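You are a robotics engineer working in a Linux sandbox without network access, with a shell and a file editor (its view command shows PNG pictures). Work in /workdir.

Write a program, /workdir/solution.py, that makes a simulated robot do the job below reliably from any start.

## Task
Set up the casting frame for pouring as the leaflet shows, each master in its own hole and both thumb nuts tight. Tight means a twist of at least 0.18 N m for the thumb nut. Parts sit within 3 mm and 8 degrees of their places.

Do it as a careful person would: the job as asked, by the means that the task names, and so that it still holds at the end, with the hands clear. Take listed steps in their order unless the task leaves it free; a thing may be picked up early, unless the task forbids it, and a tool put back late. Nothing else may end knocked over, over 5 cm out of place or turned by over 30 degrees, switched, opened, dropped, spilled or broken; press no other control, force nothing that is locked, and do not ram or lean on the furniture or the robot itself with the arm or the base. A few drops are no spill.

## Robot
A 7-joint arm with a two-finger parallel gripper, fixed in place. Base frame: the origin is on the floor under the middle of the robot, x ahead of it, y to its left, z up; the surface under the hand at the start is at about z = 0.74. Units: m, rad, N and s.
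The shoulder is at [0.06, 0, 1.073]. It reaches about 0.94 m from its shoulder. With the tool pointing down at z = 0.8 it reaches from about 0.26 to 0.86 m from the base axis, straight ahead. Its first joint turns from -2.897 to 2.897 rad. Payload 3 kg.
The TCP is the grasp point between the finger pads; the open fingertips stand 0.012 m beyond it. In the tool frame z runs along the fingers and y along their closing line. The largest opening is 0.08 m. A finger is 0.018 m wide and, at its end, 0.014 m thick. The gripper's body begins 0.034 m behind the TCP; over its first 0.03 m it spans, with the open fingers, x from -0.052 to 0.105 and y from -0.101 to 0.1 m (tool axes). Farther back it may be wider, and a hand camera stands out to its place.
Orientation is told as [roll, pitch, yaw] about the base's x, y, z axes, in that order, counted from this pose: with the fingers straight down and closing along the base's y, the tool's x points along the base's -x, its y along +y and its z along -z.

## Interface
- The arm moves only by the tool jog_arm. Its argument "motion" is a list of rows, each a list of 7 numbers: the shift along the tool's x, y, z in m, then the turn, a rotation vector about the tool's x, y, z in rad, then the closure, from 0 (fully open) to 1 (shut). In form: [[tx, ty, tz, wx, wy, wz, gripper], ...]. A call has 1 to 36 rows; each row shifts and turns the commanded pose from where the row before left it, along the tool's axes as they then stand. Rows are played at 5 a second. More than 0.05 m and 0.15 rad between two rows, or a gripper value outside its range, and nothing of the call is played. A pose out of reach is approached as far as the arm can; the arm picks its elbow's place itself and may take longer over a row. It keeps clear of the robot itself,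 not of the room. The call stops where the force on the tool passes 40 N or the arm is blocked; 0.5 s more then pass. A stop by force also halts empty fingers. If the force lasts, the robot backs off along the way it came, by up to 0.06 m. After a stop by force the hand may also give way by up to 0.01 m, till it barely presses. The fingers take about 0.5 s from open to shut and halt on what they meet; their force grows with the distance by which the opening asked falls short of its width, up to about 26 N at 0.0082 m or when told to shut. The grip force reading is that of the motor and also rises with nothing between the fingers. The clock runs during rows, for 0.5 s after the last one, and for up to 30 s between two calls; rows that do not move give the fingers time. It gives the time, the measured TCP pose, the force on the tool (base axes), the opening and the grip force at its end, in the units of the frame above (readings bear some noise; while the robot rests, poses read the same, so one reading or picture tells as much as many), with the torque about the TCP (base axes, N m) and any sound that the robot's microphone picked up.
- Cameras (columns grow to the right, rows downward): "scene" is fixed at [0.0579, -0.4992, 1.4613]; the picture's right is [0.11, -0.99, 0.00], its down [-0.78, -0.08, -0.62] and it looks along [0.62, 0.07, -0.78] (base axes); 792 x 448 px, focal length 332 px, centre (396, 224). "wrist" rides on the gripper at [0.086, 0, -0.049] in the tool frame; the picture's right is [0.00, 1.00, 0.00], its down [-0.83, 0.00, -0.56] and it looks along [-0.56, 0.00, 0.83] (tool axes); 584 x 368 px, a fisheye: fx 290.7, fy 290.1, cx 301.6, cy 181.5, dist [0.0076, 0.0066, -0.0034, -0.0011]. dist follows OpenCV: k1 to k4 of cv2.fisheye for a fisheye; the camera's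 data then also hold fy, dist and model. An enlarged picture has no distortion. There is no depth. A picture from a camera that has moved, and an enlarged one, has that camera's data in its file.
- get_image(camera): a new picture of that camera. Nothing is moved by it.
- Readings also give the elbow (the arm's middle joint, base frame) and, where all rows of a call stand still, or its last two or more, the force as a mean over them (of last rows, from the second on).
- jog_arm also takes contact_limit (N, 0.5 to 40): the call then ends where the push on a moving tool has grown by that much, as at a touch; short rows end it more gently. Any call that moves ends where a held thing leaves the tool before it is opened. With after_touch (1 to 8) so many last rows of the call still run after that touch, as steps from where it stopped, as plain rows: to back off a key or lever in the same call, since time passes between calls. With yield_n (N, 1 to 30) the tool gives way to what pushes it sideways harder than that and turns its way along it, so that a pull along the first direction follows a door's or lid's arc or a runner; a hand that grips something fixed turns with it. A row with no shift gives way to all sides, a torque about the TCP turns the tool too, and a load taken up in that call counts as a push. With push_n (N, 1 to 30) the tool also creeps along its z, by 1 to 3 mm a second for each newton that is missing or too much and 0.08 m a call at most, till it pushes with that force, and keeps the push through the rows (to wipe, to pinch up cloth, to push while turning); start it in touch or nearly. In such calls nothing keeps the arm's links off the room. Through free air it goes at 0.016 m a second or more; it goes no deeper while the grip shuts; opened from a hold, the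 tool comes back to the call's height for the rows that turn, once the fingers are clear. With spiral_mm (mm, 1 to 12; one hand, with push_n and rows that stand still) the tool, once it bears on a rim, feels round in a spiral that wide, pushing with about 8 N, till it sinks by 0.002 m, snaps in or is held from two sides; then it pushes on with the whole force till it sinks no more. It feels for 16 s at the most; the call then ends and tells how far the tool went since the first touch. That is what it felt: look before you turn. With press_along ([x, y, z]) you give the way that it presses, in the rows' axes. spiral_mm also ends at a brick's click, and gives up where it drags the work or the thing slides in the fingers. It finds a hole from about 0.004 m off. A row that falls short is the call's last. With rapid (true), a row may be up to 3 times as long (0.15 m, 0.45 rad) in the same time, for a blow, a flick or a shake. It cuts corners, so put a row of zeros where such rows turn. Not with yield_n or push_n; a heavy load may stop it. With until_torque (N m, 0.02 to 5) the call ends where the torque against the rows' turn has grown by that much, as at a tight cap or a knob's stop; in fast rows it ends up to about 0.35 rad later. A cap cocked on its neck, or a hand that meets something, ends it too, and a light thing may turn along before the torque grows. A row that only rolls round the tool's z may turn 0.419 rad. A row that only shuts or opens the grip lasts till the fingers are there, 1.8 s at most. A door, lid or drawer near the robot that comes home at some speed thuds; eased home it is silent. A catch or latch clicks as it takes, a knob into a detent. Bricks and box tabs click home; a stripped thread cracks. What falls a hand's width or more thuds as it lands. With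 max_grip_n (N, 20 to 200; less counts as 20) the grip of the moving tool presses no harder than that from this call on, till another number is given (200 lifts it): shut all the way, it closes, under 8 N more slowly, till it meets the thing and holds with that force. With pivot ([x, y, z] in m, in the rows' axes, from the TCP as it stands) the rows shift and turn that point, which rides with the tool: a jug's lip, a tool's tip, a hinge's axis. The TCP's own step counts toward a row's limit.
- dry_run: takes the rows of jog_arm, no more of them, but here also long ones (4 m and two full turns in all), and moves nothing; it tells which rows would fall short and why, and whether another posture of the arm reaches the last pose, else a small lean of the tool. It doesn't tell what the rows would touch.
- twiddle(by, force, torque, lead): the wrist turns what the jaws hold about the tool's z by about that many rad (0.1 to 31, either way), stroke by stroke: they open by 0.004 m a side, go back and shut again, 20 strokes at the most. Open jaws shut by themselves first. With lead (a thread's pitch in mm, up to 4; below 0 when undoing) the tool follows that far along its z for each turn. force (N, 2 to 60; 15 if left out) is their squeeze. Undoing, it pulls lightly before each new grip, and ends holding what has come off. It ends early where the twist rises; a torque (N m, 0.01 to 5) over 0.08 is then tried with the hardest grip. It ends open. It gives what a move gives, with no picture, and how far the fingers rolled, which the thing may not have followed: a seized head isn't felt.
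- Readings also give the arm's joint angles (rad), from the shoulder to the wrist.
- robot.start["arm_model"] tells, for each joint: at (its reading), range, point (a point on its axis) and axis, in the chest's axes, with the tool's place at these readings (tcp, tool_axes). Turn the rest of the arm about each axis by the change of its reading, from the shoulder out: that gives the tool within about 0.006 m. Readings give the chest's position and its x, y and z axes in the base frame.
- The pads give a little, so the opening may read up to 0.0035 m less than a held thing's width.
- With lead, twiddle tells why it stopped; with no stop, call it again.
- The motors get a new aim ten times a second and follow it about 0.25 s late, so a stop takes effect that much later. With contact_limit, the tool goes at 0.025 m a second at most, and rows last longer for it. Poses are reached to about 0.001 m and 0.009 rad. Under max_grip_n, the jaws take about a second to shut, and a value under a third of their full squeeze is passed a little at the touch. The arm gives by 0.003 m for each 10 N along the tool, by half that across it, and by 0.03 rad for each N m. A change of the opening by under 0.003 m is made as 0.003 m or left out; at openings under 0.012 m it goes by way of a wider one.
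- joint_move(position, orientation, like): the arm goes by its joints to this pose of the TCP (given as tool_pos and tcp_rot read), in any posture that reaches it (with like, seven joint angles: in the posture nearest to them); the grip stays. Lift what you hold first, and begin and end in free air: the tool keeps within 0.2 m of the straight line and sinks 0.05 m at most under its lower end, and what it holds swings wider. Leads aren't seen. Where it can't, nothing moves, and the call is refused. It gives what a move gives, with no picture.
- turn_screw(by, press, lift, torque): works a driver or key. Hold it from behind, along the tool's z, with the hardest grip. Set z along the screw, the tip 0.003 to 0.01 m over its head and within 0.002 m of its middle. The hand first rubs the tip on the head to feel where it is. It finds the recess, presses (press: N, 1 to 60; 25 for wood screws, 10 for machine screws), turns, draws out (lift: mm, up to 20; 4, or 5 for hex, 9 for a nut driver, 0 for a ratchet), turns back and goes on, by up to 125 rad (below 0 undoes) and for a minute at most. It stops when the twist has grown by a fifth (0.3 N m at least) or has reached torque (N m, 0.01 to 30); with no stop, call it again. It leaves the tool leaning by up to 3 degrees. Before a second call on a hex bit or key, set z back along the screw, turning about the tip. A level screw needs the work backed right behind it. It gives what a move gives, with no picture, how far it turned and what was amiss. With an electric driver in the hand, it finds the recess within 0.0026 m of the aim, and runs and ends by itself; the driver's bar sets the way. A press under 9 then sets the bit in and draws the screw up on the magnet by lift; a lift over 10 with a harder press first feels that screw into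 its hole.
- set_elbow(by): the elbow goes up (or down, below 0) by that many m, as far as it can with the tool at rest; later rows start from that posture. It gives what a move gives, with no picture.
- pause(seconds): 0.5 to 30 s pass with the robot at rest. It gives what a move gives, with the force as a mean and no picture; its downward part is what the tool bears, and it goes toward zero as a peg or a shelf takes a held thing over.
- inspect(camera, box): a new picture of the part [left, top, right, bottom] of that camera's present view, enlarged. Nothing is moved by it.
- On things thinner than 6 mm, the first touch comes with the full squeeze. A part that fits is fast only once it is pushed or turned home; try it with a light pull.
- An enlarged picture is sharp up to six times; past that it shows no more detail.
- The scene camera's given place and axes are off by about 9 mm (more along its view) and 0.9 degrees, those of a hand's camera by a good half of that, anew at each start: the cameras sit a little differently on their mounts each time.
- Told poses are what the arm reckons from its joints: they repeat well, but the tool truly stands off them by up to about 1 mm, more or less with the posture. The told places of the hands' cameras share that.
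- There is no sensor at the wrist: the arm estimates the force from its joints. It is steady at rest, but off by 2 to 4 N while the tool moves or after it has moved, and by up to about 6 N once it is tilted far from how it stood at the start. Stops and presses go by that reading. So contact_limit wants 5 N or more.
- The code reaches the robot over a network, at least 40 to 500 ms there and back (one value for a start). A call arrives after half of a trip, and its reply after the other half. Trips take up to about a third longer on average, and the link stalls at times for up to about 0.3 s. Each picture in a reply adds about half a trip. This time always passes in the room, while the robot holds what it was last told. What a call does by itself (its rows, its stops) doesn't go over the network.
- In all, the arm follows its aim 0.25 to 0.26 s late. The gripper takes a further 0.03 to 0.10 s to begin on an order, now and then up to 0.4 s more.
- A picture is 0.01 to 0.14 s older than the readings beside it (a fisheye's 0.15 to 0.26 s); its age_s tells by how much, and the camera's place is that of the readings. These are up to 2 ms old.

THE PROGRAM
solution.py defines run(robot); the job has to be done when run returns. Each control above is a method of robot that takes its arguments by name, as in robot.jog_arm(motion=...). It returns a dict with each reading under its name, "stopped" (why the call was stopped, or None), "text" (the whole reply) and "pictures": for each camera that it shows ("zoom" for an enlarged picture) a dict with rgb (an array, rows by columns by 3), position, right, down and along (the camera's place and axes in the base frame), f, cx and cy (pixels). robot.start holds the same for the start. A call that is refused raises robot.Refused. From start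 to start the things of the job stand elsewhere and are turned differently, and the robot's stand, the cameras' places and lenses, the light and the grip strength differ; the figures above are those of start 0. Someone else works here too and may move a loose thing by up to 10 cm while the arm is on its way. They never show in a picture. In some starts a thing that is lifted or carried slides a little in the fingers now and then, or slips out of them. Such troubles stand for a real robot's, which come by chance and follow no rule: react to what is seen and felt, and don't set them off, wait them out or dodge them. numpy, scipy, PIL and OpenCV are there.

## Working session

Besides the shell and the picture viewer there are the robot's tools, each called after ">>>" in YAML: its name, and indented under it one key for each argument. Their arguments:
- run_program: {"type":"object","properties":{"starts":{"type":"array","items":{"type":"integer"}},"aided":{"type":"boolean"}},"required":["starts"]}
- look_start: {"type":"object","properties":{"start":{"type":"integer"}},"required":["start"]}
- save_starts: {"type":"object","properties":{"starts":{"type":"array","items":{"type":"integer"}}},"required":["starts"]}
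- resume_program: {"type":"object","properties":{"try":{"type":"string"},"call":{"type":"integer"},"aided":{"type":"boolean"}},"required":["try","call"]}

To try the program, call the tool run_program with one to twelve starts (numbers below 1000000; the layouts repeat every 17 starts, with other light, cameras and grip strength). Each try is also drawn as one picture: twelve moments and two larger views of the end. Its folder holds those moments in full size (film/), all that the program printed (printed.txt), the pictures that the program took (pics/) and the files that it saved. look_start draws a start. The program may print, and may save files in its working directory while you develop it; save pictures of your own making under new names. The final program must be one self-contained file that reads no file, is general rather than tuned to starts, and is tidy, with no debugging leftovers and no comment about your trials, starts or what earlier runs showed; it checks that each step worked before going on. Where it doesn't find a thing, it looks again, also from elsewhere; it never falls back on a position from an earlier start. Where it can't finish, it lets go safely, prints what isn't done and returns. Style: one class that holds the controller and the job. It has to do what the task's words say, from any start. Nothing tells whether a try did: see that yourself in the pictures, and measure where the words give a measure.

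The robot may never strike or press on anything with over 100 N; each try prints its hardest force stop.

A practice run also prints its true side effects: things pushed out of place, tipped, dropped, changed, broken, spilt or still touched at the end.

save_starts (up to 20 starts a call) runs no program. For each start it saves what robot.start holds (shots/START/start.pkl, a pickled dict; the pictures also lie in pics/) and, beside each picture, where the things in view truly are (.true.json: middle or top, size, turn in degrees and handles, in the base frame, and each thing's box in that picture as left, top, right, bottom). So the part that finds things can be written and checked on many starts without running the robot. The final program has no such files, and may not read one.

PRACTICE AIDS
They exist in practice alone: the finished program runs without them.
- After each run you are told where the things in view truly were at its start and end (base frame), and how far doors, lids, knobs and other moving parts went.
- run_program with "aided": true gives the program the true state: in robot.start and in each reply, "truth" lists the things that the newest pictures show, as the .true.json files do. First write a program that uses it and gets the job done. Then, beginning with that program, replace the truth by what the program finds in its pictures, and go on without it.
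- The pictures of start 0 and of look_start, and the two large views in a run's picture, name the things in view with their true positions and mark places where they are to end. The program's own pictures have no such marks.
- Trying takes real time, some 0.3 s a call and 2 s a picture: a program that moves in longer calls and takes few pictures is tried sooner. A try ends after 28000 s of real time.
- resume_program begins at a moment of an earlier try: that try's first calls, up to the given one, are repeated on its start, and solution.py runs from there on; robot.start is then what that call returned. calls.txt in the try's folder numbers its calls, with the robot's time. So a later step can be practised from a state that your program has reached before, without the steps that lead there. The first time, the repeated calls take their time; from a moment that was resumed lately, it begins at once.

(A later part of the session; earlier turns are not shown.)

```bash
cd /workdir && cat src/c_arm.py src/d_see.py | head -c 29000
```

```text
class Setback(Exception):
    """A move or a check went wrong, and the part has to be taken up anew."""


class Unfinished(Exception):
    """The job can't go on."""


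class FrameSetter:
    """The controller and the job."""

    def __init__(self, robot):
        self.robot = robot
        self.reading = robot.start
        self.troubles = Setback, robot.Refused, ValueError, IndexError
        self.closure = 0.0
        self.offset = np.zeros(6)
        self.mount = np.eye(4)
        self.gains = np.ones(3, np.float32)
        self.table = 0.74
        self.plate = self.leaflet = self.bare = self.raised = None
        self.parts = [SimpleNamespace(name=name, kind=KINDS[name], step=step, pose=None, done=False, moves=0, tried=[], missed=[],
                                      place=upright(np.array(at) * MM, np.radians(turn)))
                      for step, places in enumerate(STEPS) for name, *at, turn in places]
        self.held = self.in_hand = self.gripped = self.contact = None
        self.plate_drawn = 0.0
        self.unsure, self.tight, self.reviewed = True, False, 1
        self.known_grasps = {}
        self.lens = self.make_view(robot.start["pictures"]["wrist"])

    # ---- The arm

    def told_pose(self):
        turn = Rotation.from_euler("xyz", self.reading["tcp_rot"]).as_rotvec()
        return pose(self.reading["tool_pos"], turn) @ FINGERS_DOWN

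    def tool(self):
        """The tool's pose in the frame in which the wrist camera's place is told."""
        tool = self.told_pose()
        tool[:3, :3] = pose(turn=self.offset[3:])[:3, :3] @ tool[:3, :3]
        return shifted(tool, self.offset[:3])

    def jog(self, path, step=0.045, rest=0, **options):
        """Goes through these poses in straight lines. Tells why it was stopped, or None."""
        rows, here = [], self.tool()
        for goal in path:
            move = inverse(here) @ goal
            shift, turn = move[:3, 3], turn_of(move)
            count = int(max(1, np.ceil(norm(shift) / step), np.ceil(norm(turn) / min(0.14, 12 * step))))
            for row in range(count):
                along = pose(turn=turn * row / count)[:3, :3].T @ shift / count
                rows.append([*map(float, along), *map(float, turn / count), self.closure])
            here = goal
        rows += [[0.0] * 6 + [self.closure]] * rest
        for first in range(0, len(rows), 36):
            self.reading = self.robot.jog_arm(motion=rows[first:first + 36], **options)
            if self.reading["stopped"]:
                break
        return self.reading["stopped"]

    def set_opening(self, opening, **options):
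        self.closure = float(np.clip(1 - opening / 0.08, 0, 1))
        self.jog([], rest=1, **options)

    def links(self, angles):
        """Tool places and axes, and the joints' axes and points, for rows of joint angles."""
        model = self.robot.start["arm_model"]
        axes, origin = np.tile(np.eye(3), (len(angles), 1, 1)), np.tile(self.robot.start["chest position"], (len(angles), 1))
        joint_axes, joint_points = [], []
        for joint, (axis, point, at) in enumerate(zip(model["axis"], np.array(model["point"]), model["at"])):
            axis = np.array(axis) / norm(axis)
            joint_axes.append(axes @ axis)
            joint_points.append(axes @ point + origin)
            axes = axes @ Rotation.from_rotvec(np.outer(angles[:, joint] - at, axis)).as_matrix()
            origin = joint_points[-1] - axes @ point
        return (axes @ np.array(model["tcp"]) + origin, axes @ np.array(model["tool_axes"]).T,
                np.stack(joint_axes, 1), np.stack(joint_points, 1))

    def postures(self, tools):
        """Joint angles for these tool poses, and which of the poses are within easy reach."""
        tools = np.array(tools)
        limits = np.array(self.robot.start["arm_model"]["range"]) + [0.15, -0.15]
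        limits[3, 0] = 0.68
        usual = np.array([[course[0], 0.4, 0, 1.9, 0, 0.8, -course[5]] for course in map(to_course, tools)])
        angles = np.clip(usual, *limits.T)
        free = np.ones(angles.shape)
        for _ in range(40):
            place, axes, joint_axes, joint_points = self.links(angles)
            error = np.c_[tools[:, :3, 3] - place, 0.3 * turn_of(tools[:, :3, :3] @ axes.transpose(0, 2, 1))]
            rates = np.concatenate([np.cross(joint_axes, place[:, None] - joint_points), 0.3 * joint_axes], 2)
            rates *= free[..., None]
            step = (rates @ np.linalg.solve(rates.transpose(0, 2, 1) @ rates + 2e-4 * np.eye(6), error[..., None]))[..., 0]
            wanted = angles + step / np.maximum(1, np.abs(step).max(1, keepdims=True) / 0.3)
            angles = np.clip(wanted, *limits.T)
            free = np.where(angles == wanted, 1.0, 0.3)
        return angles, (norm(error) < 0.7 * MM) & (np.abs(angles[:, 2]) < 0.7)

    # ---- Pictures

    def make_view(self, picture):
        told = pose(picture["position"])
        left, _, right = np.linalg.svd(np.array([picture["right"], picture["down"], picture["along"]]).T)
        told[:3, :3] = left @ right
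        return SimpleNamespace(rgb=picture["rgb"], told=told, tool=told @ inverse(CAMERA), opening=self.reading["width"],
                               focal=np.array([picture["f"], picture.get("fy", picture["f"])]), dist=picture.get("dist"),
                               centre=np.array([picture["cx"], picture["cy"]]), maps={})

    def snap(self, point=None, radius=None):
        """A wrist picture: the whole of it, or enlarged to this radius around a point."""
        if point is None:
            view = self.make_view(self.robot.get_image(camera="wrist")["pictures"]["wrist"])
        else:
            self.lens.told = self.tool() @ CAMERA
            size = np.array(self.lens.rgb.shape[1::-1])
            half = np.clip(self.lens.focal[0] * np.arctan(radius / norm(point - self.lens.told[:3, 3])), 48, 165)
            middle = np.clip(self.project(self.lens, point), half, size - half)
            box = [int(edge) for edge in (*(middle - half), *(middle + half))]
            view = self.make_view(self.robot.inspect(camera="wrist", box=box)["pictures"]["zoom"])
        told = self.told_pose()
        seen = np.r_[view.tool[:3, 3] - told[:3, 3], turn_of(view.tool @ inverse(told))]
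        self.offset += 0.4 * (seen - self.offset)
        return view

    def camera(self, view):
        return view.told @ self.mount

    def project(self, view, points):
        camera = self.camera(view)
        local = (np.asarray(points) - camera[:3, 3]) @ camera[:3, :3]
        if view.dist is None:
            return view.centre + view.focal * local[..., :2] / np.maximum(local[..., 2:], 1e-3)
        radius = norm(local[..., :2])[..., None] + 1e-12
        angle = np.arctan2(radius, local[..., 2:])
        bent = angle * np.polyval([*view.dist[::-1], 1], np.minimum(angle, 1.4) ** 2)
        return view.centre + view.focal * local[..., :2] * bent / radius

    def rays(self, view, pixels):
        flat = (np.asarray(pixels, float) - view.centre) / view.focal
        if view.dist is not None:
            bent = angle = norm(flat)[..., None] + 1e-12
            for _ in range(5):
                angle = bent / np.polyval([*view.dist[::-1], 1], angle ** 2)
            flat = flat * np.tan(np.minimum(angle, 1.5)) / bent
        local = np.concatenate([flat, np.ones_like(flat[..., :1])], -1)
        return local / norm(local)[..., None] @ self.camera(view)[:3, :3].T

    def balance(self, views):
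        """Takes the camera's colour cast from the table's wood."""
        colours = np.vstack([view.rgb[::4, ::4].reshape(-1, 3) for view in views]) + 1.0
        ratios = colours / colours[:, 1:2]
        wood = (np.abs(np.log(ratios / WOOD_RATIOS)) < [0.15, 1, 0.2]).all(1) & (colours[:, 1] > 40)
        if wood.any():
            self.gains = (WOOD_RATIOS / np.median(ratios[wood], 0)).astype(np.float32)

    def smooth(self, view):
        if "smooth" not in view.maps:
            view.maps["smooth"] = cv2.GaussianBlur(view.rgb.astype(np.float32), (0, 0), 0.8) * self.gains
        return view.maps["smooth"]

    def colour(self, view, name):
        """1 where the picture has this colour, or one of these colours, else 0."""
        if "colours" not in view.maps:
            hue, saturation, value = cv2.split(cv2.cvtColor(self.smooth(view), cv2.COLOR_RGB2HSV))
            wood = (hue > 28) & (hue < 46) & (saturation > 0.28) & (saturation < 0.55)
            value /= np.median(value[wood]) if wood.mean() > 0.03 else 150
            view.maps["colours"] = sum(
                np.uint16(1 << bit) * (((hue >= first) & (hue <= last) | (hue <= last - 360)) & (saturation >= dull)
                                       & (saturation <= rich) & (value >= dark) & (value <= bright))
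                for bit, (first, last, dull, rich, dark, bright) in enumerate(COLOURS.values()))
        bits = sum(1 << list(COLOURS).index(either) for either in name.split(" or "))
        return np.uint8(view.maps["colours"] & bits > 0)

    @staticmethod
    def read(image, pixels):
        pixels = np.asarray(pixels, np.float32)
        return cv2.remap(image, pixels[..., 0], pixels[..., 1], cv2.INTER_LINEAR, borderMode=cv2.BORDER_REPLICATE)

    @staticmethod
    def look_up(image, pixels, beyond):
        column, row = np.moveaxis(np.round(np.clip(pixels, -9, 9999)).astype(int), -1, 0)
        inside = (column >= 0) & (row >= 0) & (column < image.shape[1]) & (row < image.shape[0])
        return np.where(inside, image[row * inside, column * inside], beyond)

    def metres_per_pixel(self, view, points):
        return norm(points - self.camera(view)[:3, 3]) / view.focal[0]

    def outline(self, view, pieces, placed):
        """A shape's silhouette, with points on its rim (in the shape's frame), their pixels and outward normals."""
        mask = np.zeros(view.rgb.shape[:2], np.uint8)
        to_camera = inverse(self.camera(view)) @ placed
        rims = [(np.zeros((0, 3)), np.zeros((0, 2)), np.zeros((0, 2)))]
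        for piece in pieces:
            piece = before_lens(piece, carry(to_camera, piece)[:, 2] - 0.01)
            if len(piece) < 4:
                continue
            local = carry(to_camera, piece)
            flat = (local[:, :2] / local[:, 2:] * view.focal).astype(np.float32)
            loop = cv2.convexHull(flat, returnPoints=False)[:, 0]
            loop = np.r_[loop, loop[0]]
            run = np.r_[0, np.cumsum(norm(np.diff(local[loop] / norm(local[loop])[:, None], axis=0)))] * view.focal[0]
            stops = np.linspace(0, run[-1], int(np.clip(run[-1] / 3, 12, 500)), endpoint=False)
            points = np.stack([np.interp(np.r_[stops, run[:-1]], run, column) for column in piece[loop].T], 1)
            pixels = np.clip(self.project(view, carry(placed, points)), -3000, 3000)
            cv2.fillPoly(mask, [np.round(pixels[np.argsort(np.r_[stops, run[:-1]])] * 16).astype(np.int32)], 1, shift=4)
            points, pixels = points[:len(stops)], pixels[:len(stops)]
            along = np.roll(pixels, -1, 0) - np.roll(pixels, 1, 0)
            rims.append((points, pixels, along[:, ::-1] * [1, -1] / (norm(along)[:, None] + 1e-9)))
        points, pixels, normals = map(np.vstack, zip(*rims))
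        outer = self.look_up(mask, pixels + 2 * normals, 1) == 0
        return mask, points[outer], pixels[outer], normals[outer]

    def hand_cover(self, view):
        if "hand" not in view.maps:
            mask = self.outline(view, [*fingers(view.opening), block((-24, 24), (-104, 104), (-50, -34))], view.tool)[0]
            mask = cv2.dilate(mask, np.ones((int(view.focal[0] / 45) | 1,) * 2))
            if view.dist is not None:
                rows, columns = np.indices(mask.shape)
                mask[np.hypot(columns - view.centre[0], rows - view.centre[1]) > 0.98 * view.focal[0]] = 1
            view.maps["hand"] = mask
        return view.maps["hand"]

    def cover(self, view, behind, *subjects):
        """The pixels in which the hand, or something known that stands before this point, is in the way."""
        mask, eye = self.hand_cover(view).copy(), self.camera(view)[:3, 3]
        things = [(part.kind.pieces, part.pose, part.kind.skin[::11]) for part in self.parts
                  if part.pose is not None and not any(part is subject for subject in subjects)]
        if self.plate is not None:
            things += [([stud], self.plate, stud) for stud in STUDS]
        for pieces, placed, points in things:
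            sights = carry(placed, points) - eye
            if behind is None or norm(sights[(sights @ (behind - eye) / norm(sights)).argmax()]) < norm(behind - eye):
                mask |= cv2.dilate(self.outline(view, pieces, placed)[0], np.ones((5, 5)))
        return mask

    def lookalikes(self, view, shape=None, subject=None):
        """The pixels of the hand, of the leaflet, which shows all colours, and of the other known parts of a sort."""
        mask = self.hand_cover(view).copy()
        twins = [(shape, part.pose) for part in self.parts if part.kind is shape and part is not subject]
        for sort, placed in [*twins, (LEAFLET, self.leaflet)]:
            if placed is not None:
                mask |= cv2.dilate(self.outline(view, sort.pieces, placed)[0], np.ones((5, 5)))
        return mask

    def share_in_view(self, view, hidden, part):
        mask = self.outline(view, part.kind.pieces, part.pose)[0]
        return (mask > hidden).sum() / max(mask.sum(), 1)

    # ---- Fitting shapes to pictures

    @staticmethod
    def peak_offset(strength, index):
        rows = np.arange(len(index))
        index = np.clip(index, 1, strength.shape[1] - 2)
        before, at, after = (strength[rows, index + step] for step in (-1, 0, 1))
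        return index + np.clip(0.5 * (after - before) / np.maximum(2 * at - before - after, 1e-6), -1, 1)

    def match_rim(self, view, shape, placed, hidden, reach, by_colour):
        """Pairs the points on a part's rim with the picture's nearest edges, of its colour or of any kind."""
        _, points, pixels, normals = self.outline(view, shape.pieces, placed)
        clear = (self.look_up(hidden, pixels + 3 * normals, 1) | self.look_up(hidden, pixels - 3 * normals, 1)) == 0
        clear &= points[:, 2] > shape.sunk
        points, pixels, normals = points[clear], pixels[clear], normals[clear]
        if len(points) < 5:
            return None
        scale = self.metres_per_pixel(view, carry(placed, points))
        span = max(reach / np.median(scale), 2.5)
        steps = np.linspace(-span - 2, span + 2, 31)
        line = pixels[:, None] + steps[:, None] * normals[:, None]
        if by_colour:
            profile = self.read(self.colour(view, shape.colour).astype(np.float32), line)
            strength, least = -ndimage.gaussian_filter1d(profile, 2, axis=1, order=1, mode="nearest"), 0.08
        else:
            strength, least = norm(np.gradient(self.read(self.smooth(view), line), steps, axis=1)), 3.0
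        index = (strength * np.exp(-0.5 * (steps / span) ** 2)).argmax(1)
        found = (strength[np.arange(len(index)), index] > least) & (index > 0) & (index < 30)
        offsets = steps[0] + self.peak_offset(strength, index) * (steps[1] - steps[0])
        return SimpleNamespace(view=view, points=points[found], normals=normals[found], scale=scale[found], tried=len(points),
                               edges=(pixels + offsets[:, None] * normals)[found])

    def misfit(self, matches, placed):
        return np.concatenate([((self.project(match.view, carry(placed, match.points)) - match.edges) * match.normals).sum(1)
                               * match.scale for match in matches])

    def solve(self, matches, model, values, spreads, reach):
        """Moves the values that `model` turns into a pose so that the matches fit, as far as their spreads allow."""
        if not matches:
            return values
        noise = np.concatenate([0.12 * MM + 0.25 * match.scale for match in matches])
        share = np.concatenate([np.full(len(match.points), 20 / max(match.tried, 60)) for match in matches])
        for _ in range(3):
            misfit = self.misfit(matches, model(values))
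            slopes = np.stack([self.misfit(matches, model(values + 1e-5 * unit)) - misfit for unit in np.eye(len(values))], 1) / 1e-5
            weights = share / noise ** 2 / (1 + (misfit / (noise + 0.3 * reach)) ** 2) ** 2
            values = values - np.linalg.solve(slopes.T @ (slopes * weights[:, None]) + np.diag(spreads ** -2.0),
                                              slopes.T @ (weights * misfit) + values / spreads ** 2)
        return values

    def agreement(self, matches, placed):
        """The share of the visible edge that the pictures confirm."""
        if not matches:
            return 0.0
        tolerance = np.concatenate([0.3 * MM + 0.5 * match.scale for match in matches])
        return np.exp(-0.5 * (self.misfit(matches, placed) / tolerance) ** 2).sum() / sum(match.tried for match in matches)

    def fit(self, shape, views, covers, start, spreads, frame=None, coarse=(10, 5, 2.5)):
        """Refines a part's pose. The spreads (mm, degrees) tell how far it may be off along and about the frame's axes."""
        frame = pose(start[:3, 3]) if frame is None else frame
        spreads = np.r_[np.array(spreads[:3]) * MM, np.radians(spreads[3:])]

        def model(values):
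            return frame @ pose(values[:3], values[3:]) @ inverse(frame) @ start

        values = np.zeros(6)
        for reach, by_colour in [(reach * MM, True) for reach in coarse] + [(1.5 * MM, False), (0.7 * MM, False), (0.7 * MM, False)]:
            matches = [self.match_rim(view, shape, model(values), hidden, reach, by_colour) for view, hidden in zip(views, covers)]
            matches = [match for match in matches if match]
            values = self.solve(matches, model, values, spreads, reach)
        placed = model(values)
        return placed, self.agreement(matches, placed) * min(1, self.filling(shape, views, covers, placed) / 0.7)

    def filling(self, shape, views, covers, placed):
        """The share of a part's visible silhouette that has its colour."""
        coloured = visible = 0
        for view, hidden in zip(views, covers):
            inside = self.outline(view, shape.pieces, placed)[0] > hidden
            coloured += self.colour(view, "steel or black" if shape.colour == "white" else shape.colour)[inside].sum()
            visible += inside.sum()
        return coloured / max(visible, 1)

    def guess_poses(self, shape, views, covers, point):
        """Poses in which a part would touch the planes that graze the patches of its colour around this point."""
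        normals, levels = [], []
        for view, hidden in zip(views, covers):
            patch = cv2.morphologyEx(self.colour(view, shape.colour) & ~hidden, cv2.MORPH_OPEN, np.ones((2, 2)))
            labels = cv2.connectedComponents(patch)[1]
            rows, columns = np.nonzero(labels)
            away = norm(np.c_[columns, rows] - self.project(view, point)) * self.metres_per_pixel(view, point)
            near = labels[rows, columns][away < shape.radius]
            if len(near) < 20:
                continue
            pixels = np.c_[columns, rows][(labels[rows, columns] == np.bincount(near).argmax()) & (away < 2.2 * shape.radius)]
            for way in map(heading, np.arange(20) * np.pi / 10):
                extreme = pixels[(pixels @ way[:2]).argmax()]
                if not self.look_up(hidden, extreme + 3 * way[:2], 1):
                    normal = np.cross(*self.rays(view, [extreme, extreme + [way[1], -way[0]]]))
                    normals.append(normal / norm(normal))
                    levels.append(normals[-1] @ self.camera(view)[:3, 3])
        if len(normals) < 20:
            return []
        normals = np.array(normals)
        turns, corners = self.attitudes(shape), shape.corners[::len(shape.corners) // 250 + 1]
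        room = levels - np.stack([(normal @ turns @ corners.T).max(1) for normal in normals], 1)
        weights = np.ones(room.shape)
        for _ in range(4):
            places = np.linalg.solve(np.einsum("hk,ki,kj->hij", weights, normals, normals) + 1e-6 * np.eye(3),
                                     ((weights * room) @ normals)[..., None])[..., 0]
            errors = np.abs(places @ normals.T - room)
            weights = 1 / (1 + errors / MM)
        guesses = []
        for best in np.argsort(np.minimum(errors, 4 * MM).mean(1))[:150]:
            guess = pose(places[best], turn_of(turns[best]))
            if len(guesses) < 5 and all(self.turn_between(shape, guess, other) > 0.6 for other in guesses):
                guesses.append(guess)
        return guesses

    def edge_poses(self, shape, views, covers, point):
        """Poses near this point in which a round part's rim would lie on the pictures' edges, whatever their colour."""
        shifts = block(np.arange(-24, 25, 2), np.arange(-24, 25, 2), (0, 10, 13, 16))
        turns = [pose(turn=np.radians(tilt) * heading(way)) for tilt in (0, 23, 46, 68, 90, 114, 135, 157, 180)
                 for way in np.linspace(0, 2 * np.pi, 1 + int(21 * np.sin(np.radians(tilt))), endpoint=False)]
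        rests = [shifted(turn, np.r_[(point - carry(turn, shape.middle))[:2], self.table - carry(turn, shape.corners)[:, 2].min()])
                 for turn in turns]
        totals = np.zeros((len(rests), len(shifts)))
        for view, hidden in zip(views, covers):
            down, across = np.gradient(self.smooth(view), axis=(0, 1))
            slopes = np.array([norm(across * x + down * y) for x, y, _ in np.float32([heading(way * np.pi / 8) for way in range(8)])])
            size = max(MM / self.metres_per_pixel(view, point), 0.8)
            edges = np.array([cv2.GaussianBlur(cv2.dilate(edge, np.ones((int(size) | 1,) * 2)), (0, 0), 0.7 * size) * (hidden == 0)
                              for edge in np.clip(slopes - 1.5 * np.roll(slopes, 4, 0) - 1, 0, 4)])
            low = point * [1, 1, 0] + (self.table + shape.radius) * UP
            moves = self.project(view, low + shifts) - self.project(view, low)
            for total, rest in zip(totals, rests):
                pixels, normals = (values[::len(values) // 50 + 1] for values in self.outline(view, shape.pieces, rest)[2:])
                ways = np.round(np.arctan2(normals[:, 1], normals[:, 0]) * 8 / np.pi).astype(int) % 8
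                columns, rows = np.clip(pixels + moves[:, None] + 0.5, 0, np.array(hidden.shape[::-1]) - 1).astype(int).transpose(2, 0, 1)
                total += edges[ways, rows, columns].sum(1) / max(len(ways), 1)
        return [shifted(rests[best], shifts[totals[best].argmax()]) for best in np.argsort(-totals.max(1))[:4]]

    @staticmethod
    def attitudes(shape):
        """The turns from which a part's pose is guessed. Walls and the bar rest with their length about level, or on end."""
        if not shape.small:
            rolls = range(0, 181 if shape.family == "wall" else 91, 15)
            return Rotation.from_euler("ZYX", list(product(range(0, 360, 6), (-30, -15, 0, 15, 30, 90), rolls)), degrees=True).as_matrix()
        spins = np.arange(0, 360 // shape.turns, 20) if shape.turns else [0]
        angles = [(way, tilt, spin) for tilt in (0, 35, 60, 80, 100, 180) for spin in spins
                  for way in (np.arange(0, 360, 20) if tilt % 180 else (0, 10))]
        return Rotation.from_euler("ZXZ", angles, degrees=True).as_matrix()

    @staticmethod
    def nearest_twin(shape, wanted, actual):
        """Of the poses that look the same as the wanted one, the one that is turned most like the actual one."""
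        between = inverse(wanted) @ actual
        spin = np.arctan2(between[1, 0] - between[0, 1], between[0, 0] + between[1, 1])
        if shape.turns:
            spin = np.round(spin * shape.turns / (2 * np.pi)) * 2 * np.pi / shape.turns
        return wanted @ upright((0, 0, 0), spin)

    def turn_between(self, shape, one, other):
        return norm(turn_of(inverse(self.nearest_twin(shape, one, other)) @ other))

    def plausibility(self, shape, placed):
        """Speaks for a part that stands, and that rests on the table; a small one may also rest in a hole or on the plate."""
        gap = carry(placed, shape.corners)[:, 2].min() - self.table
        if shape.small:
            return -25 * min(*np.abs(gap - np.array([0, 10 * MM, PLATE_TOP])), 4 * MM) - 0.03 * (tilt_of(placed) > 0.5)
        return 25 * min(gap, 0) - 0.12 * (tilt_of(placed) > 0.12)

    def fit_anew(self, shape, views, point, remembered, subject=None):
        """The pose that suits the pictures best, however the part stands or lies, and how well it suits them."""
        def best_of(fits):
            return max(fits, key=lambda fit: fit[1] + self.plausibility(shape, fit[0]))

        covers = [self.cover(view, point, subject) for view in views]
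        spreads = (9, 9, 9, 9, 9, 20)
        fits = [self.fit(shape, views, covers, start, spreads if shape.small else (9, 9, 3, 1.5, 1.5, 5)) for start in remembered]
        fits += [self.fit(shape, views, covers, start, (2, 2, 2, 3, 3, 5), coarse=()) for start in remembered]
        if shape.small or best_of(fits)[1] < 0.7 or tilt_of(best_of(fits)[0]) > 0.12:
            others = [hidden | self.lookalikes(view, shape, subject) for view, hidden in zip(views, covers)]
            guesses = [pose((*point[:2], self.table))] * shape.small + self.guess_poses(shape, views, others, point)
            fits += [self.fit(shape, views, covers, start, spreads) for start in guesses]
        if not shape.small and 0.4 < max(score for _, score in fits) < 0.78:
            slid = product((remembered[-1], best_of(fits)[0]), (-18, -12, -6, 6, 12, 18))
            fits += [self.fit(shape, views, covers, start @ pose((by * MM, 0, 0)), (4, 2, 2, 1.5, 1.5, 2), coarse=(3,))
                     for start, by in slid]
        if not shape.turns and 0.1 < max(score for _, score in fits) < 0.8:
            fits += [self.fit(shape, views, covers, start, spreads, coarse=()) for start in self.edge_poses(shape, views, others, point)]
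        placed, score = best_of(fits)
        if score > 0.25:
            turns = [eighths * np.pi / 4 * UP for eighths in range(1, 8) if shape.turns == 1]
            turns += [(np.pi, 0, 0)] * bool(shape.family in ("wall", "nut") and tilt_of(placed) > 0.12)
            turned = [self.fit(shape, views, covers, placed @ about(shape.middle, turn), spreads, coarse=(4, 3)) for turn in turns]
            placed, score = best_of([(placed, score), *turned])
        face = 2 if shape.small else np.abs(placed[2, :3]).argmax()
        skew = np.cross(placed[:3, face], np.sign(placed[2, face]) * UP)
        level = about(carry(placed, shape.middle), skew) @ placed
        gap = carry(level, shape.corners)[:, 2].min() - self.table
        if norm(skew) < 0.17 and abs(gap) < 2.5 * MM:
            resting = self.fit(shape, views, covers, shifted(level, -gap * UP), (9, 9, 0.1, 0.1, 0.1, 20), coarse=())
            if norm(skew) < 0.06 or resting[1] > score - 0.08:
                return resting[0], max(resting[1], score)
        return placed, score

    # ---- The plate

    def search_plate(self, view, hidden, plate):
        """The score and the pose, within 2 cm and 4 degrees of this one, that lays the plate's edges on the picture's."""
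        across, down = np.meshgrid(np.arange(-147, 148), np.arange(-98, 99))
        level = np.stack([across * MM, down * MM, np.full(across.shape, PLATE_TOP)], -1)
        pixels = self.project(view, carry(plate, level))
        image, clear = self.read(self.smooth(view), pixels), self.look_up(hidden, pixels, 1) == 0
        slopes = [ndimage.gaussian_filter(np.minimum(norm(np.gradient(image, axis=axis)), 15) * clear, 0.8) for axis in (1, 0)]
        slopes = [(slope - ndimage.uniform_filter(slope, 15)).astype(np.float32) for slope in slopes]
        best = (-np.inf, plate)
        for yaw in np.radians(np.arange(-4, 4.1, 0.8)):
            columns, rows = np.round(carry(upright((0, 0, 0), yaw), PLATE_EDGES)[:, :2].T / MM + [[127], [78]]).astype(int)
            total = 0
            for axis, slope in enumerate(slopes):
                template = np.zeros((157, 255), np.float32)
                template[rows, columns] = PLATE_EDGE_NORMALS[:, axis] ** 2
                total = total + cv2.matchTemplate(slope, template, cv2.TM_CCORR)
            _, score, _, (column, row) = cv2.minMaxLoc(total)
            if score > best[0]:
                best = score, plate @ upright(((column - 20) * MM, (row - 20) * MM, 0), yaw)
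        return best

    def match_plate(self, view, hidden, plate, reach):
        """Pairs the plate's edge points with the first edge that is met on the way off the flat top."""
        steps = np.linspace(-reach - 0.4 * MM, reach + 0.4 * MM, 33)
        sideways = np.cross(PLATE_EDGE_NORMALS, UP)
        lines = 
```

```bash
cd /workdir && cat src/c_arm.py src/d_see.py | tail -c +29001
```

```text
PLATE_EDGES[:, None] + steps[:, None] * PLATE_EDGE_NORMALS[:, None]
        pixels = self.project(view, carry(plate, lines))
        along = self.project(view, carry(plate, PLATE_EDGES + 0.5 * MM * sideways)) - pixels[:, 16]
        profile = sum(self.read(self.smooth(view), pixels + side * along[:, None]) for side in (-2, -1, 0, 1, 2)) / 5
        strength = norm(np.gradient(profile, axis=1)) / (norm(pixels[:, 17] - pixels[:, 16])[:, None] + 1e-6)
        peaks = ((strength[:, 1:-1] >= strength[:, :-2]) & (strength[:, 1:-1] > strength[:, 2:])
                 & (strength[:, 1:-1] > np.maximum(3.5, 0.4 * strength.max(1, keepdims=True))))
        offsets = steps[0] + self.peak_offset(strength, peaks.argmax(1) + 1) * (steps[1] - steps[0])
        edges = self.project(view, carry(plate, PLATE_EDGES + offsets[:, None] * PLATE_EDGE_NORMALS))
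        clear = (self.look_up(hidden, pixels[:, ::8], 1) == 0).all(1)
        found = clear & peaks.any(1)
        return SimpleNamespace(view=view, points=PLATE_EDGES[found], edges=edges[found], tried=max(clear.sum(), 40),
                               normals=(along[:, ::-1] * [1, -1] / (norm(along)[:, None] + 1e-9))[found],
                               scale=self.metres_per_pixel(view, carry(plate, PLATE_EDGES[found])))

    def fit_plate(self, views, start, spreads=LEVEL):
        """The plate's pose in these pictures, how well it suits them, and the matches. Unless level, it may be nearer or farther."""
        covers = [self.cover(view, None) for view in views]
        sight = start[:3, 3] - self.camera(views[0])[:3, 3]
        starts = [shifted(start, depth * MM * sight / norm(sight)) for depth in ([0] if spreads is LEVEL else range(-30, 31, 5))]
        found = max((self.search_plate(views[0], covers[0], start) for start in starts), key=lambda found: found[0])[1]
        return max((self.refine_plate(views, covers, plate, spreads) for plate in (found, start)), key=lambda fit: fit[1])

    def refine_plate(self, views, covers, start, spreads):
        spreads = np.r_[np.array(spreads[:3]) * MM, np.radians(spreads[3:])]
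        values = np.zeros(6)
        for reach in 1.8 * MM, 1.2 * MM, 0.9 * MM:
            matches = [self.match_plate(view, hidden, start @ pose(values[:3], values[3:]), reach) for view, hidden in zip(views, covers)]
            values = self.solve(matches, lambda moved: start @ pose(moved[:3], moved[3:]), values, spreads, 0.5 * reach)
        plate = start @ pose(values[:3], values[3:])
        return plate, self.agreement(matches, plate) * min(1, self.filling(PLATE, views, covers, plate) / 0.7), matches

    def calibrate(self, views):
        """Finds how the wrist camera really sits, from pictures of the plate. Tells whether most of them agree on it."""
        start, values = self.plate, np.zeros(12)
        spreads = np.r_[30 * MM, 30 * MM, MM, 1e-3, 1e-3, 0.1, 8 * MM, 8 * MM, 12 * MM, [0.015] * 3]

        def model(values):
            self.mount = pose(values[6:9], values[9:])
            return start @ pose(values[:3], values[3:6])

        for _ in range(3):
            fits = [self.fit_plate([view], self.plate, FREE) for view in views]
            matches = [fit[2][0] for fit in fits if fit[1] > 0.5]
            for reach in 40 * MM, 10 * MM, 2 * MM:
                values = self.solve(matches, model, values, spreads, reach)
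            for reach in 1.5 * MM, 1.0 * MM, 0.9 * MM:
                self.plate = model(values)
                for view in views:
                    view.maps.pop("hand", None)
                matches = [self.match_plate(view, self.cover(view, None), self.plate, reach) for view in views]
                values = self.solve(matches, model, values, spreads, 0.5 * reach)
            self.plate = model(values)
            agreeing = sum(self.agreement([match], self.plate) > 0.5 for match in matches)
            if agreeing == len(views):
                break
        return agreeing > max(3, 0.7 * len(views))
```

```bash
cd /workdir && sed -n 1,270p src/g_job.py
```

```text
    # ---- Moving

    def move(self, path, **options):
        """A jog that must not be stopped."""
        stopped = self.jog(path, **options)
        self.check_hold()
        if stopped:
            raise Setback(f"the arm was stopped: {stopped}")

    def check_hold(self):
        if self.held is not None:
            part, part.pose = self.held, self.tool() @ self.in_hand
            if self.reading["width"] < 2.5 * MM or "left the tool" in (self.reading["stopped"] or ""):
                self.held = part.pose = None
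                raise Setback(f"the {part.name} slipped out of the fingers")

    def cruising_height(self, *tools):
        """The TCP's height at which the hand and its load, turned like these poses or as now, pass over studs and parts."""
        points = HAND if self.held is None else np.vstack([HAND, carry(self.in_hand, self.held.kind.corners)])
        hanging = max(-(points @ tool[2, :3]).min() for tool in (self.tool(), *tools))
        tops = [carry(part.pose, part.kind.corners)[:, 2].max() for part in self.parts if part.pose is not None and part is not self.held]
        return max([self.table + STUD_TOP, *tops]) + 25 * MM + max(hanging, 30 * MM)

    def travel(self, goal):
        """Goes up, round the base and down to a pose in free air."""
        start, end = to_course(self.tool()), to_course(goal)
        courses = [start, start.copy(), end.copy(), end]
        height = self.cruising_height(*map(from_course, np.linspace(start, end, 9)))
        for course in courses[1:3]:
            course[2] = max(course[2], height)
        if abs(end[0] - start[0]) > 0.12 or abs(end[5] - start[5]) > 0.3:
            courses[2:2] = [np.minimum(course, [9, 0.72 - 0.2 * np.sin(max(course[4], 0)), 9, 9, 9, 9]) for course in courses[1:3]]
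        path = []
        for a, b in zip(courses, courses[1:]):
            length = abs(b[0] - a[0]) * max(a[1], b[1]) + norm((b - a)[1:3])
            count = int(np.ceil(max(length, (abs(b[5] - a[5] + b[0] - a[0]) + norm((b - a)[3:5])) / 3.2) / 0.04))
            path += [from_course(a + (b - a) * (index + 1) / count) for index in range(count)]
        self.move(path, rest=2)
        for remedy in "jog", "joints", "jog":
            miss = inverse(goal) @ self.tool()
            twisted = self.held is None and abs(self.reading["joint angles"][2]) > 1.3
            if norm(miss[:3, 3]) < 4 * MM and norm(turn_of(miss)) < 0.03 and not twisted:
                break
            if remedy == "jog":
                self.move([goal], step=0.02, rest=2)
            else:
                self.change_posture(goal)

    def change_posture(self, goal):
        """Goes by the joints to high over a pose, in the usual posture, if the arm can."""
        high = shifted(goal, max(0, self.cruising_height(goal) + 0.05 - goal[2, 3]) * UP)
        self.jog([shifted(self.tool(), max(0, high[2, 3] - self.tool()[2, 3]) * UP)])
        with suppress(self.robot.Refused):
            self.reading = self.robot.joint_move(
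                position=high[:3, 3].tolist(), like=self.postures([high])[0][0].tolist(),
                orientation=Rotation.from_matrix((high @ FINGERS_DOWN)[:3, :3]).as_euler("xyz").tolist())

    def lower(self, goal, limit=8):
        """Comes straight down to a pose, mending its line on the way. Tells whether it touched something."""
        for height, step in (25 * MM, 10 * MM), (7 * MM, 4 * MM), (2 * MM, 2 * MM), (0, 1 * MM):
            above = self.tool()[2, 3] - goal[2, 3]
            if above > height + MM or height == 0:
                path = [shifted(goal, max(height, above - 3 * MM) * UP), shifted(goal, height * UP)]
                stopped = self.jog(path, step=step, contact_limit=limit)
                self.check_hold()
                if stopped:
                    return True
        return False

    def rise(self, by):
        self.move([shifted(self.tool(), by * UP)], step=0.012)

    def withdraw(self):
        self.rise(max(0, self.cruising_height() - self.tool()[2, 3]))

    # ---- Handling

    def open_around(self, tool, width):
        """Opens the fingers beyond a width, as far as there is room at this pose."""
        openings = np.minimum(width + np.array([22, 16, 12, 30, 40, 50, 60, 8]) * MM, 0.08)
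        costs = self.hindrance(np.array([tool] * len(openings)), openings, self.relief(tool[:3, 3]))
        self.set_opening(openings[costs.argmin() if np.isfinite(costs).any() else -1])

    def pick(self, part, grasp):
        """Checks from just above that the part is still there, grips it and lifts it."""
        shape, tool = part.kind, part.pose @ grasp.tool
        self.open_around(tool, grasp.width)
        top = carry(part.pose, shape.corners)[:, 2].max()
        self.travel(shifted(tool, (top + 45 * MM - tool[2, 3]) * UP))
        point = carry(part.pose, shape.middle)
        view = self.snap(point, shape.radius + 15 * MM)
        placed, score = self.fit(shape, [view], [self.cover(view, point, part)], part.pose, (0.7, 0.7, 0.1, 0.1, 0.1, 0.5), coarse=(3,))
        if score < 0.3:
            self.lose(part, "has been moved")
        if self.lower(placed @ grasp.tool) and (self.tool() - placed @ grasp.tool)[2, 3] > 2 * MM:
            raise Setback(f"the hand met something on its way to the {part.name}")
        part.tried.append(grasp)
        self.set_opening(0, max_grip_n=GRIP)
        self.jog([], rest=2)
        if abs(self.reading["width"] + MM - grasp.width) > 4 * MM:
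            self.set_opening(max(self.reading["width"], grasp.width) + RELEASE)
            self.lose(part, "is not between the fingers as it should be")
        self.held, self.contact, self.tight, part.done = part, grasp.contact, False, False
        self.in_hand = self.gripped = self.settled(shape, inverse(self.tool()) @ placed)
        stopped = self.jog([shifted(self.tool(), 16 * MM * UP)], step=4 * MM, contact_limit=25)
        self.check_hold()
        if stopped:
            self.release()
            raise Setback(f"the {part.name} does not come free")

    def settled(self, shape, in_hand):
        """A part's pose in the hand once the pads have centred it and squared its flat faces."""
        if not shape.small:
            across = in_hand[:3, np.abs(in_hand[1, :3]).argmax()]
            in_hand = about(carry(in_hand, self.contact), np.cross(across, [0, np.sign(across[1]), 0])) @ in_hand
        return shifted(in_hand, [0, -carry(in_hand, self.contact)[1], 0])

    def is_pinched(self, shape, in_hand):
        """Whether a part at this pose in the hand would be as wide between the pads as they are open."""
        x, y, z = carry(in_hand, shape.skin).T
        between = y[(np.abs(x) < 10 * MM) & (np.abs(z - 3 * MM) < 10 * MM)]
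        return len(between) > 0 and abs(np.ptp(between) - MM - self.reading["width"]) < 4 * MM

    def measure_held(self):
        """Measures how the part sits in the fingers: much as it was gripped, unless it has plainly slid."""
        part, shape = self.held, self.held.kind
        point = carry(self.tool() @ self.in_hand, shape.middle)
        view = self.snap(point, shape.radius + 12 * MM) if shape.small else self.snap()
        cover, gripped = self.cover(view, point, part), view.tool @ self.gripped
        if shape.small and self.share_in_view(view, cover, part) < 0.5 * self.share_in_view(view, self.hand_cover(view), part):
            return
        frame = view.tool @ pose(carry(self.gripped, self.contact))
        placed, score = self.fit(shape, [view], [cover], gripped, SMALL_IN_HAND if shape.small else FLAT_IN_HAND, frame, coarse=())
        if shape.small and score < 0.85:
            fits = [self.fit(shape, [view], [cover], shifted(gripped, -drop * MM * UP), spreads, frame, coarse)
                    for drop, spreads, coarse in SLIDES]
            slid, better = max(fits, key=lambda fit: fit[1] * self.is_pinched(shape, inverse(view.tool) @ fit[0]))
            if better > score + 0.1 and self.is_pinched(shape, inverse(view.tool) @ slid):
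                placed, score, self.gripped = slid, better - 0.08, inverse(view.tool) @ slid
        if shape.small and score < 0.35:
            raise Setback(f"the {part.name} does not sit in the fingers as it should")
        self.in_hand, part.pose = inverse(view.tool) @ placed, placed

    def release(self):
        """Opens a little, so that the part comes to rest between the fingers, and only then wider."""
        self.held.pose, self.held = self.tool() @ self.in_hand, None
        width = self.reading["width"]
        self.set_opening(width + RELEASE)
        self.jog([], rest=2)
        self.open_around(self.tool(), width)
        self.withdraw()

    def holding_pose(self, goal):
        """The tool's pose for the held part at a goal."""
        shape = self.held.kind
        return (goal if shape.turns else self.nearest_twin(shape, goal, self.tool() @ self.in_hand)) @ inverse(self.in_hand)

    def has_room(self, tool):
        """Whether the hand, as wide open as its load lets it be, fits at this pose."""
        relief = self.relief(tool[:3, 3], margins=(1, 1))
        return np.isfinite(self.effort(shifted(tool, 2 * MM * UP)[None], np.array([self.reading["width"] + 4 * MM]), relief)[0])

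    def set_down(self, goal, checked=True):
        """Puts the held part on the table."""
        self.travel(shifted(goal @ inverse(self.in_hand), 30 * MM * UP))
        if checked:
            self.measure_held()
        tool = goal @ inverse(self.in_hand)
        if checked and not self.has_room(tool):
            raise Setback(f"the hand has no room with the {self.held.name} as it is held")
        if not self.lower(shifted(tool, 3 * MM * UP)):
            self.jog([shifted(tool, -4 * MM * UP)], step=0.7 * MM, contact_limit=5)
        if self.held.kind.small and 0.1 < tilt_of(goal) < 0.7:
            self.stand_up()
        self.release()

    def stand_up(self):
        """Presses the held part, which leans, on the table and draws it upright: it swivels between the pads."""
        tool, corners = self.tool(), self.held.kind.corners
        angle = np.arctan2(tool[2, 0], tool[2, 2]) - np.arctan2(self.in_hand[0, 2], self.in_hand[2, 2])
        leaning = tool @ self.in_hand
        self.in_hand = about(carry(self.in_hand, self.contact), (0, angle, 0)) @ self.in_hand
        standing = tool @ self.in_hand
        draw = (leaning - standing)[:3, 3]
        draw[2] = carry(leaning, corners)[:, 2].min() - carry(standing, corners)[:, 2].min()
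        pressed = shifted(tool, -PRESS * UP)
        self.move([pressed, shifted(pressed, draw), shifted(tool, draw)], step=MM, rest=1)

    def insert(self, goal):
        """Lines the held part up with the plate by sight and lowers it home, trying a little aside where it is stopped."""
        part, place = self.held, inverse(self.plate) @ goal
        entry, slack, push, stride = INSERTIONS.get(part.name, INSERTIONS["master"])
        self.travel(shifted(goal @ inverse(self.in_hand), (max(entry, 40 * MM) + 25 * MM) * UP))
        self.measure_held()
        if not self.track_plate([self.snap(self.plate[:3, 3], 0.2)]):
            raise Setback("the plate is not where it was")
        if not self.has_room(self.holding_pose(self.plate @ place)):
            raise Setback(f"the hand has no room with the {part.name} as it is held")
        for aside in ASIDE:
            if self.lower(shifted(self.holding_pose(self.plate @ place), (entry + 5 * MM) * UP)):
                self.rise(8 * MM)
            self.measure_held()
            self.track_plate([self.snap(self.plate[:3, 3], 0.2)])
            tool = self.holding_pose(self.plate @ place)
            tool = shifted(tool, aside @ [stride * np.cross(UP, tool[:3, 1]), tool[:3, 1] * [1, 1, 0]])
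            if not self.lower(shifted(tool, (entry + MM) * UP), push):
                self.jog([shifted(tool, -8 * MM * UP)], step=1.2 * MM, contact_limit=push)
                self.check_hold()
            if part.pose[2, 3] - (self.plate @ place)[2, 3] < slack:
                return
            self.rise(max(8 * MM, (self.plate @ place)[2, 3] + entry + 9 * MM - part.pose[2, 3]))
        raise Setback(f"the {part.name} does not go home")

    def sight_nut(self, nut):
        """Measures a nut on its stud. Gives the pose in which the upright hand, rolled as now, grips it."""
        view = self.snap(carry(nut.pose, nut.kind.middle), 30 * MM)
        placed, score = self.fit(nut.kind, [view], [self.hand_cover(view)], pose(nut.pose[:3, 3]), (1.5, 1.5, 2, 1, 1, 1), coarse=(4, 2))
        if score < 0.5:
            nut.done = False
            raise Setback("a thumb nut is not seen on its stud")
        nut.pose = placed
        return upright(placed[:3, 3] + 16 * MM * UP, yaw_of(view.tool @ FINGERS_DOWN)) @ FINGERS_DOWN

    def straddle(self, nut):
        """Brings the open fingers down round a nut on its stud."""
        self.withdraw()
        self.set_opening(NUT_OPENING)
        self.travel(upright(nut.pose[:3, 3] + 45 * MM * UP, polar(nut.pose[:3, 3])[0]) @ FINGERS_DOWN)
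        if self.lower(self.sight_nut(nut)):
            raise Setback("the hand met something on its way to a thumb nut")

    def run_down(self, nut):
        """Runs a nut to just over its seat: any further, and it would tip the bar while the other end is free."""
        self.straddle(nut)
        for _ in range(8):
            self.move([self.sight_nut(nut)], step=2 * MM, rest=1)
            gap = nut.pose[2, 3] - (self.plate @ nut.place)[2, 3]
            if gap < 1.6 * MM:
                return
            turn = min(12, (gap - 1.1 * MM) / LEAD * 2 * np.pi)
            self.reading = self.robot.twiddle(by=float(turn), force=15, torque=TIGHT, lead=LEAD / MM)
            jammed = self.reading["stopped"]
            self.set_opening(NUT_OPENING)
            if jammed and gap < 2.5 * MM:
                return
        raise Setback("a thumb nut does not run down its stud")

    def twist_nut(self):
        """Turns the nut between the fingers with the hardest grip, which slips once the nut is tight, and tries it.

        Tells whether the nut then stood the torque at once.
        """
        def rolled(*angles):
            return [centred @ upright((0, 0, 0), angle) for angle in angles]

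        centred = self.tool()
        self.move(rolled(-1.3), rest=1)
        self.set_opening(0, max_grip_n=200)
        self.move(rolled(1.2), rest=1)
        self.set_opening(NUT_OPENING)
        self.move(rolled(-0.6, -0.45), rest=1)
        self.set_opening(0)
        stopped = self.jog(rolled(0.25), step=5 * MM, until_torque=TIGHT) or ""
        self.set_opening(NUT_OPENING)
        return "torque" in stopped

    def tighten_nuts(self):
        """Runs both nuts down and twists them by turns: often enough to close their gaps, and till both stand the torque."""
        nuts = [part for part in self.parts if part.kind.family == "nut"]
```

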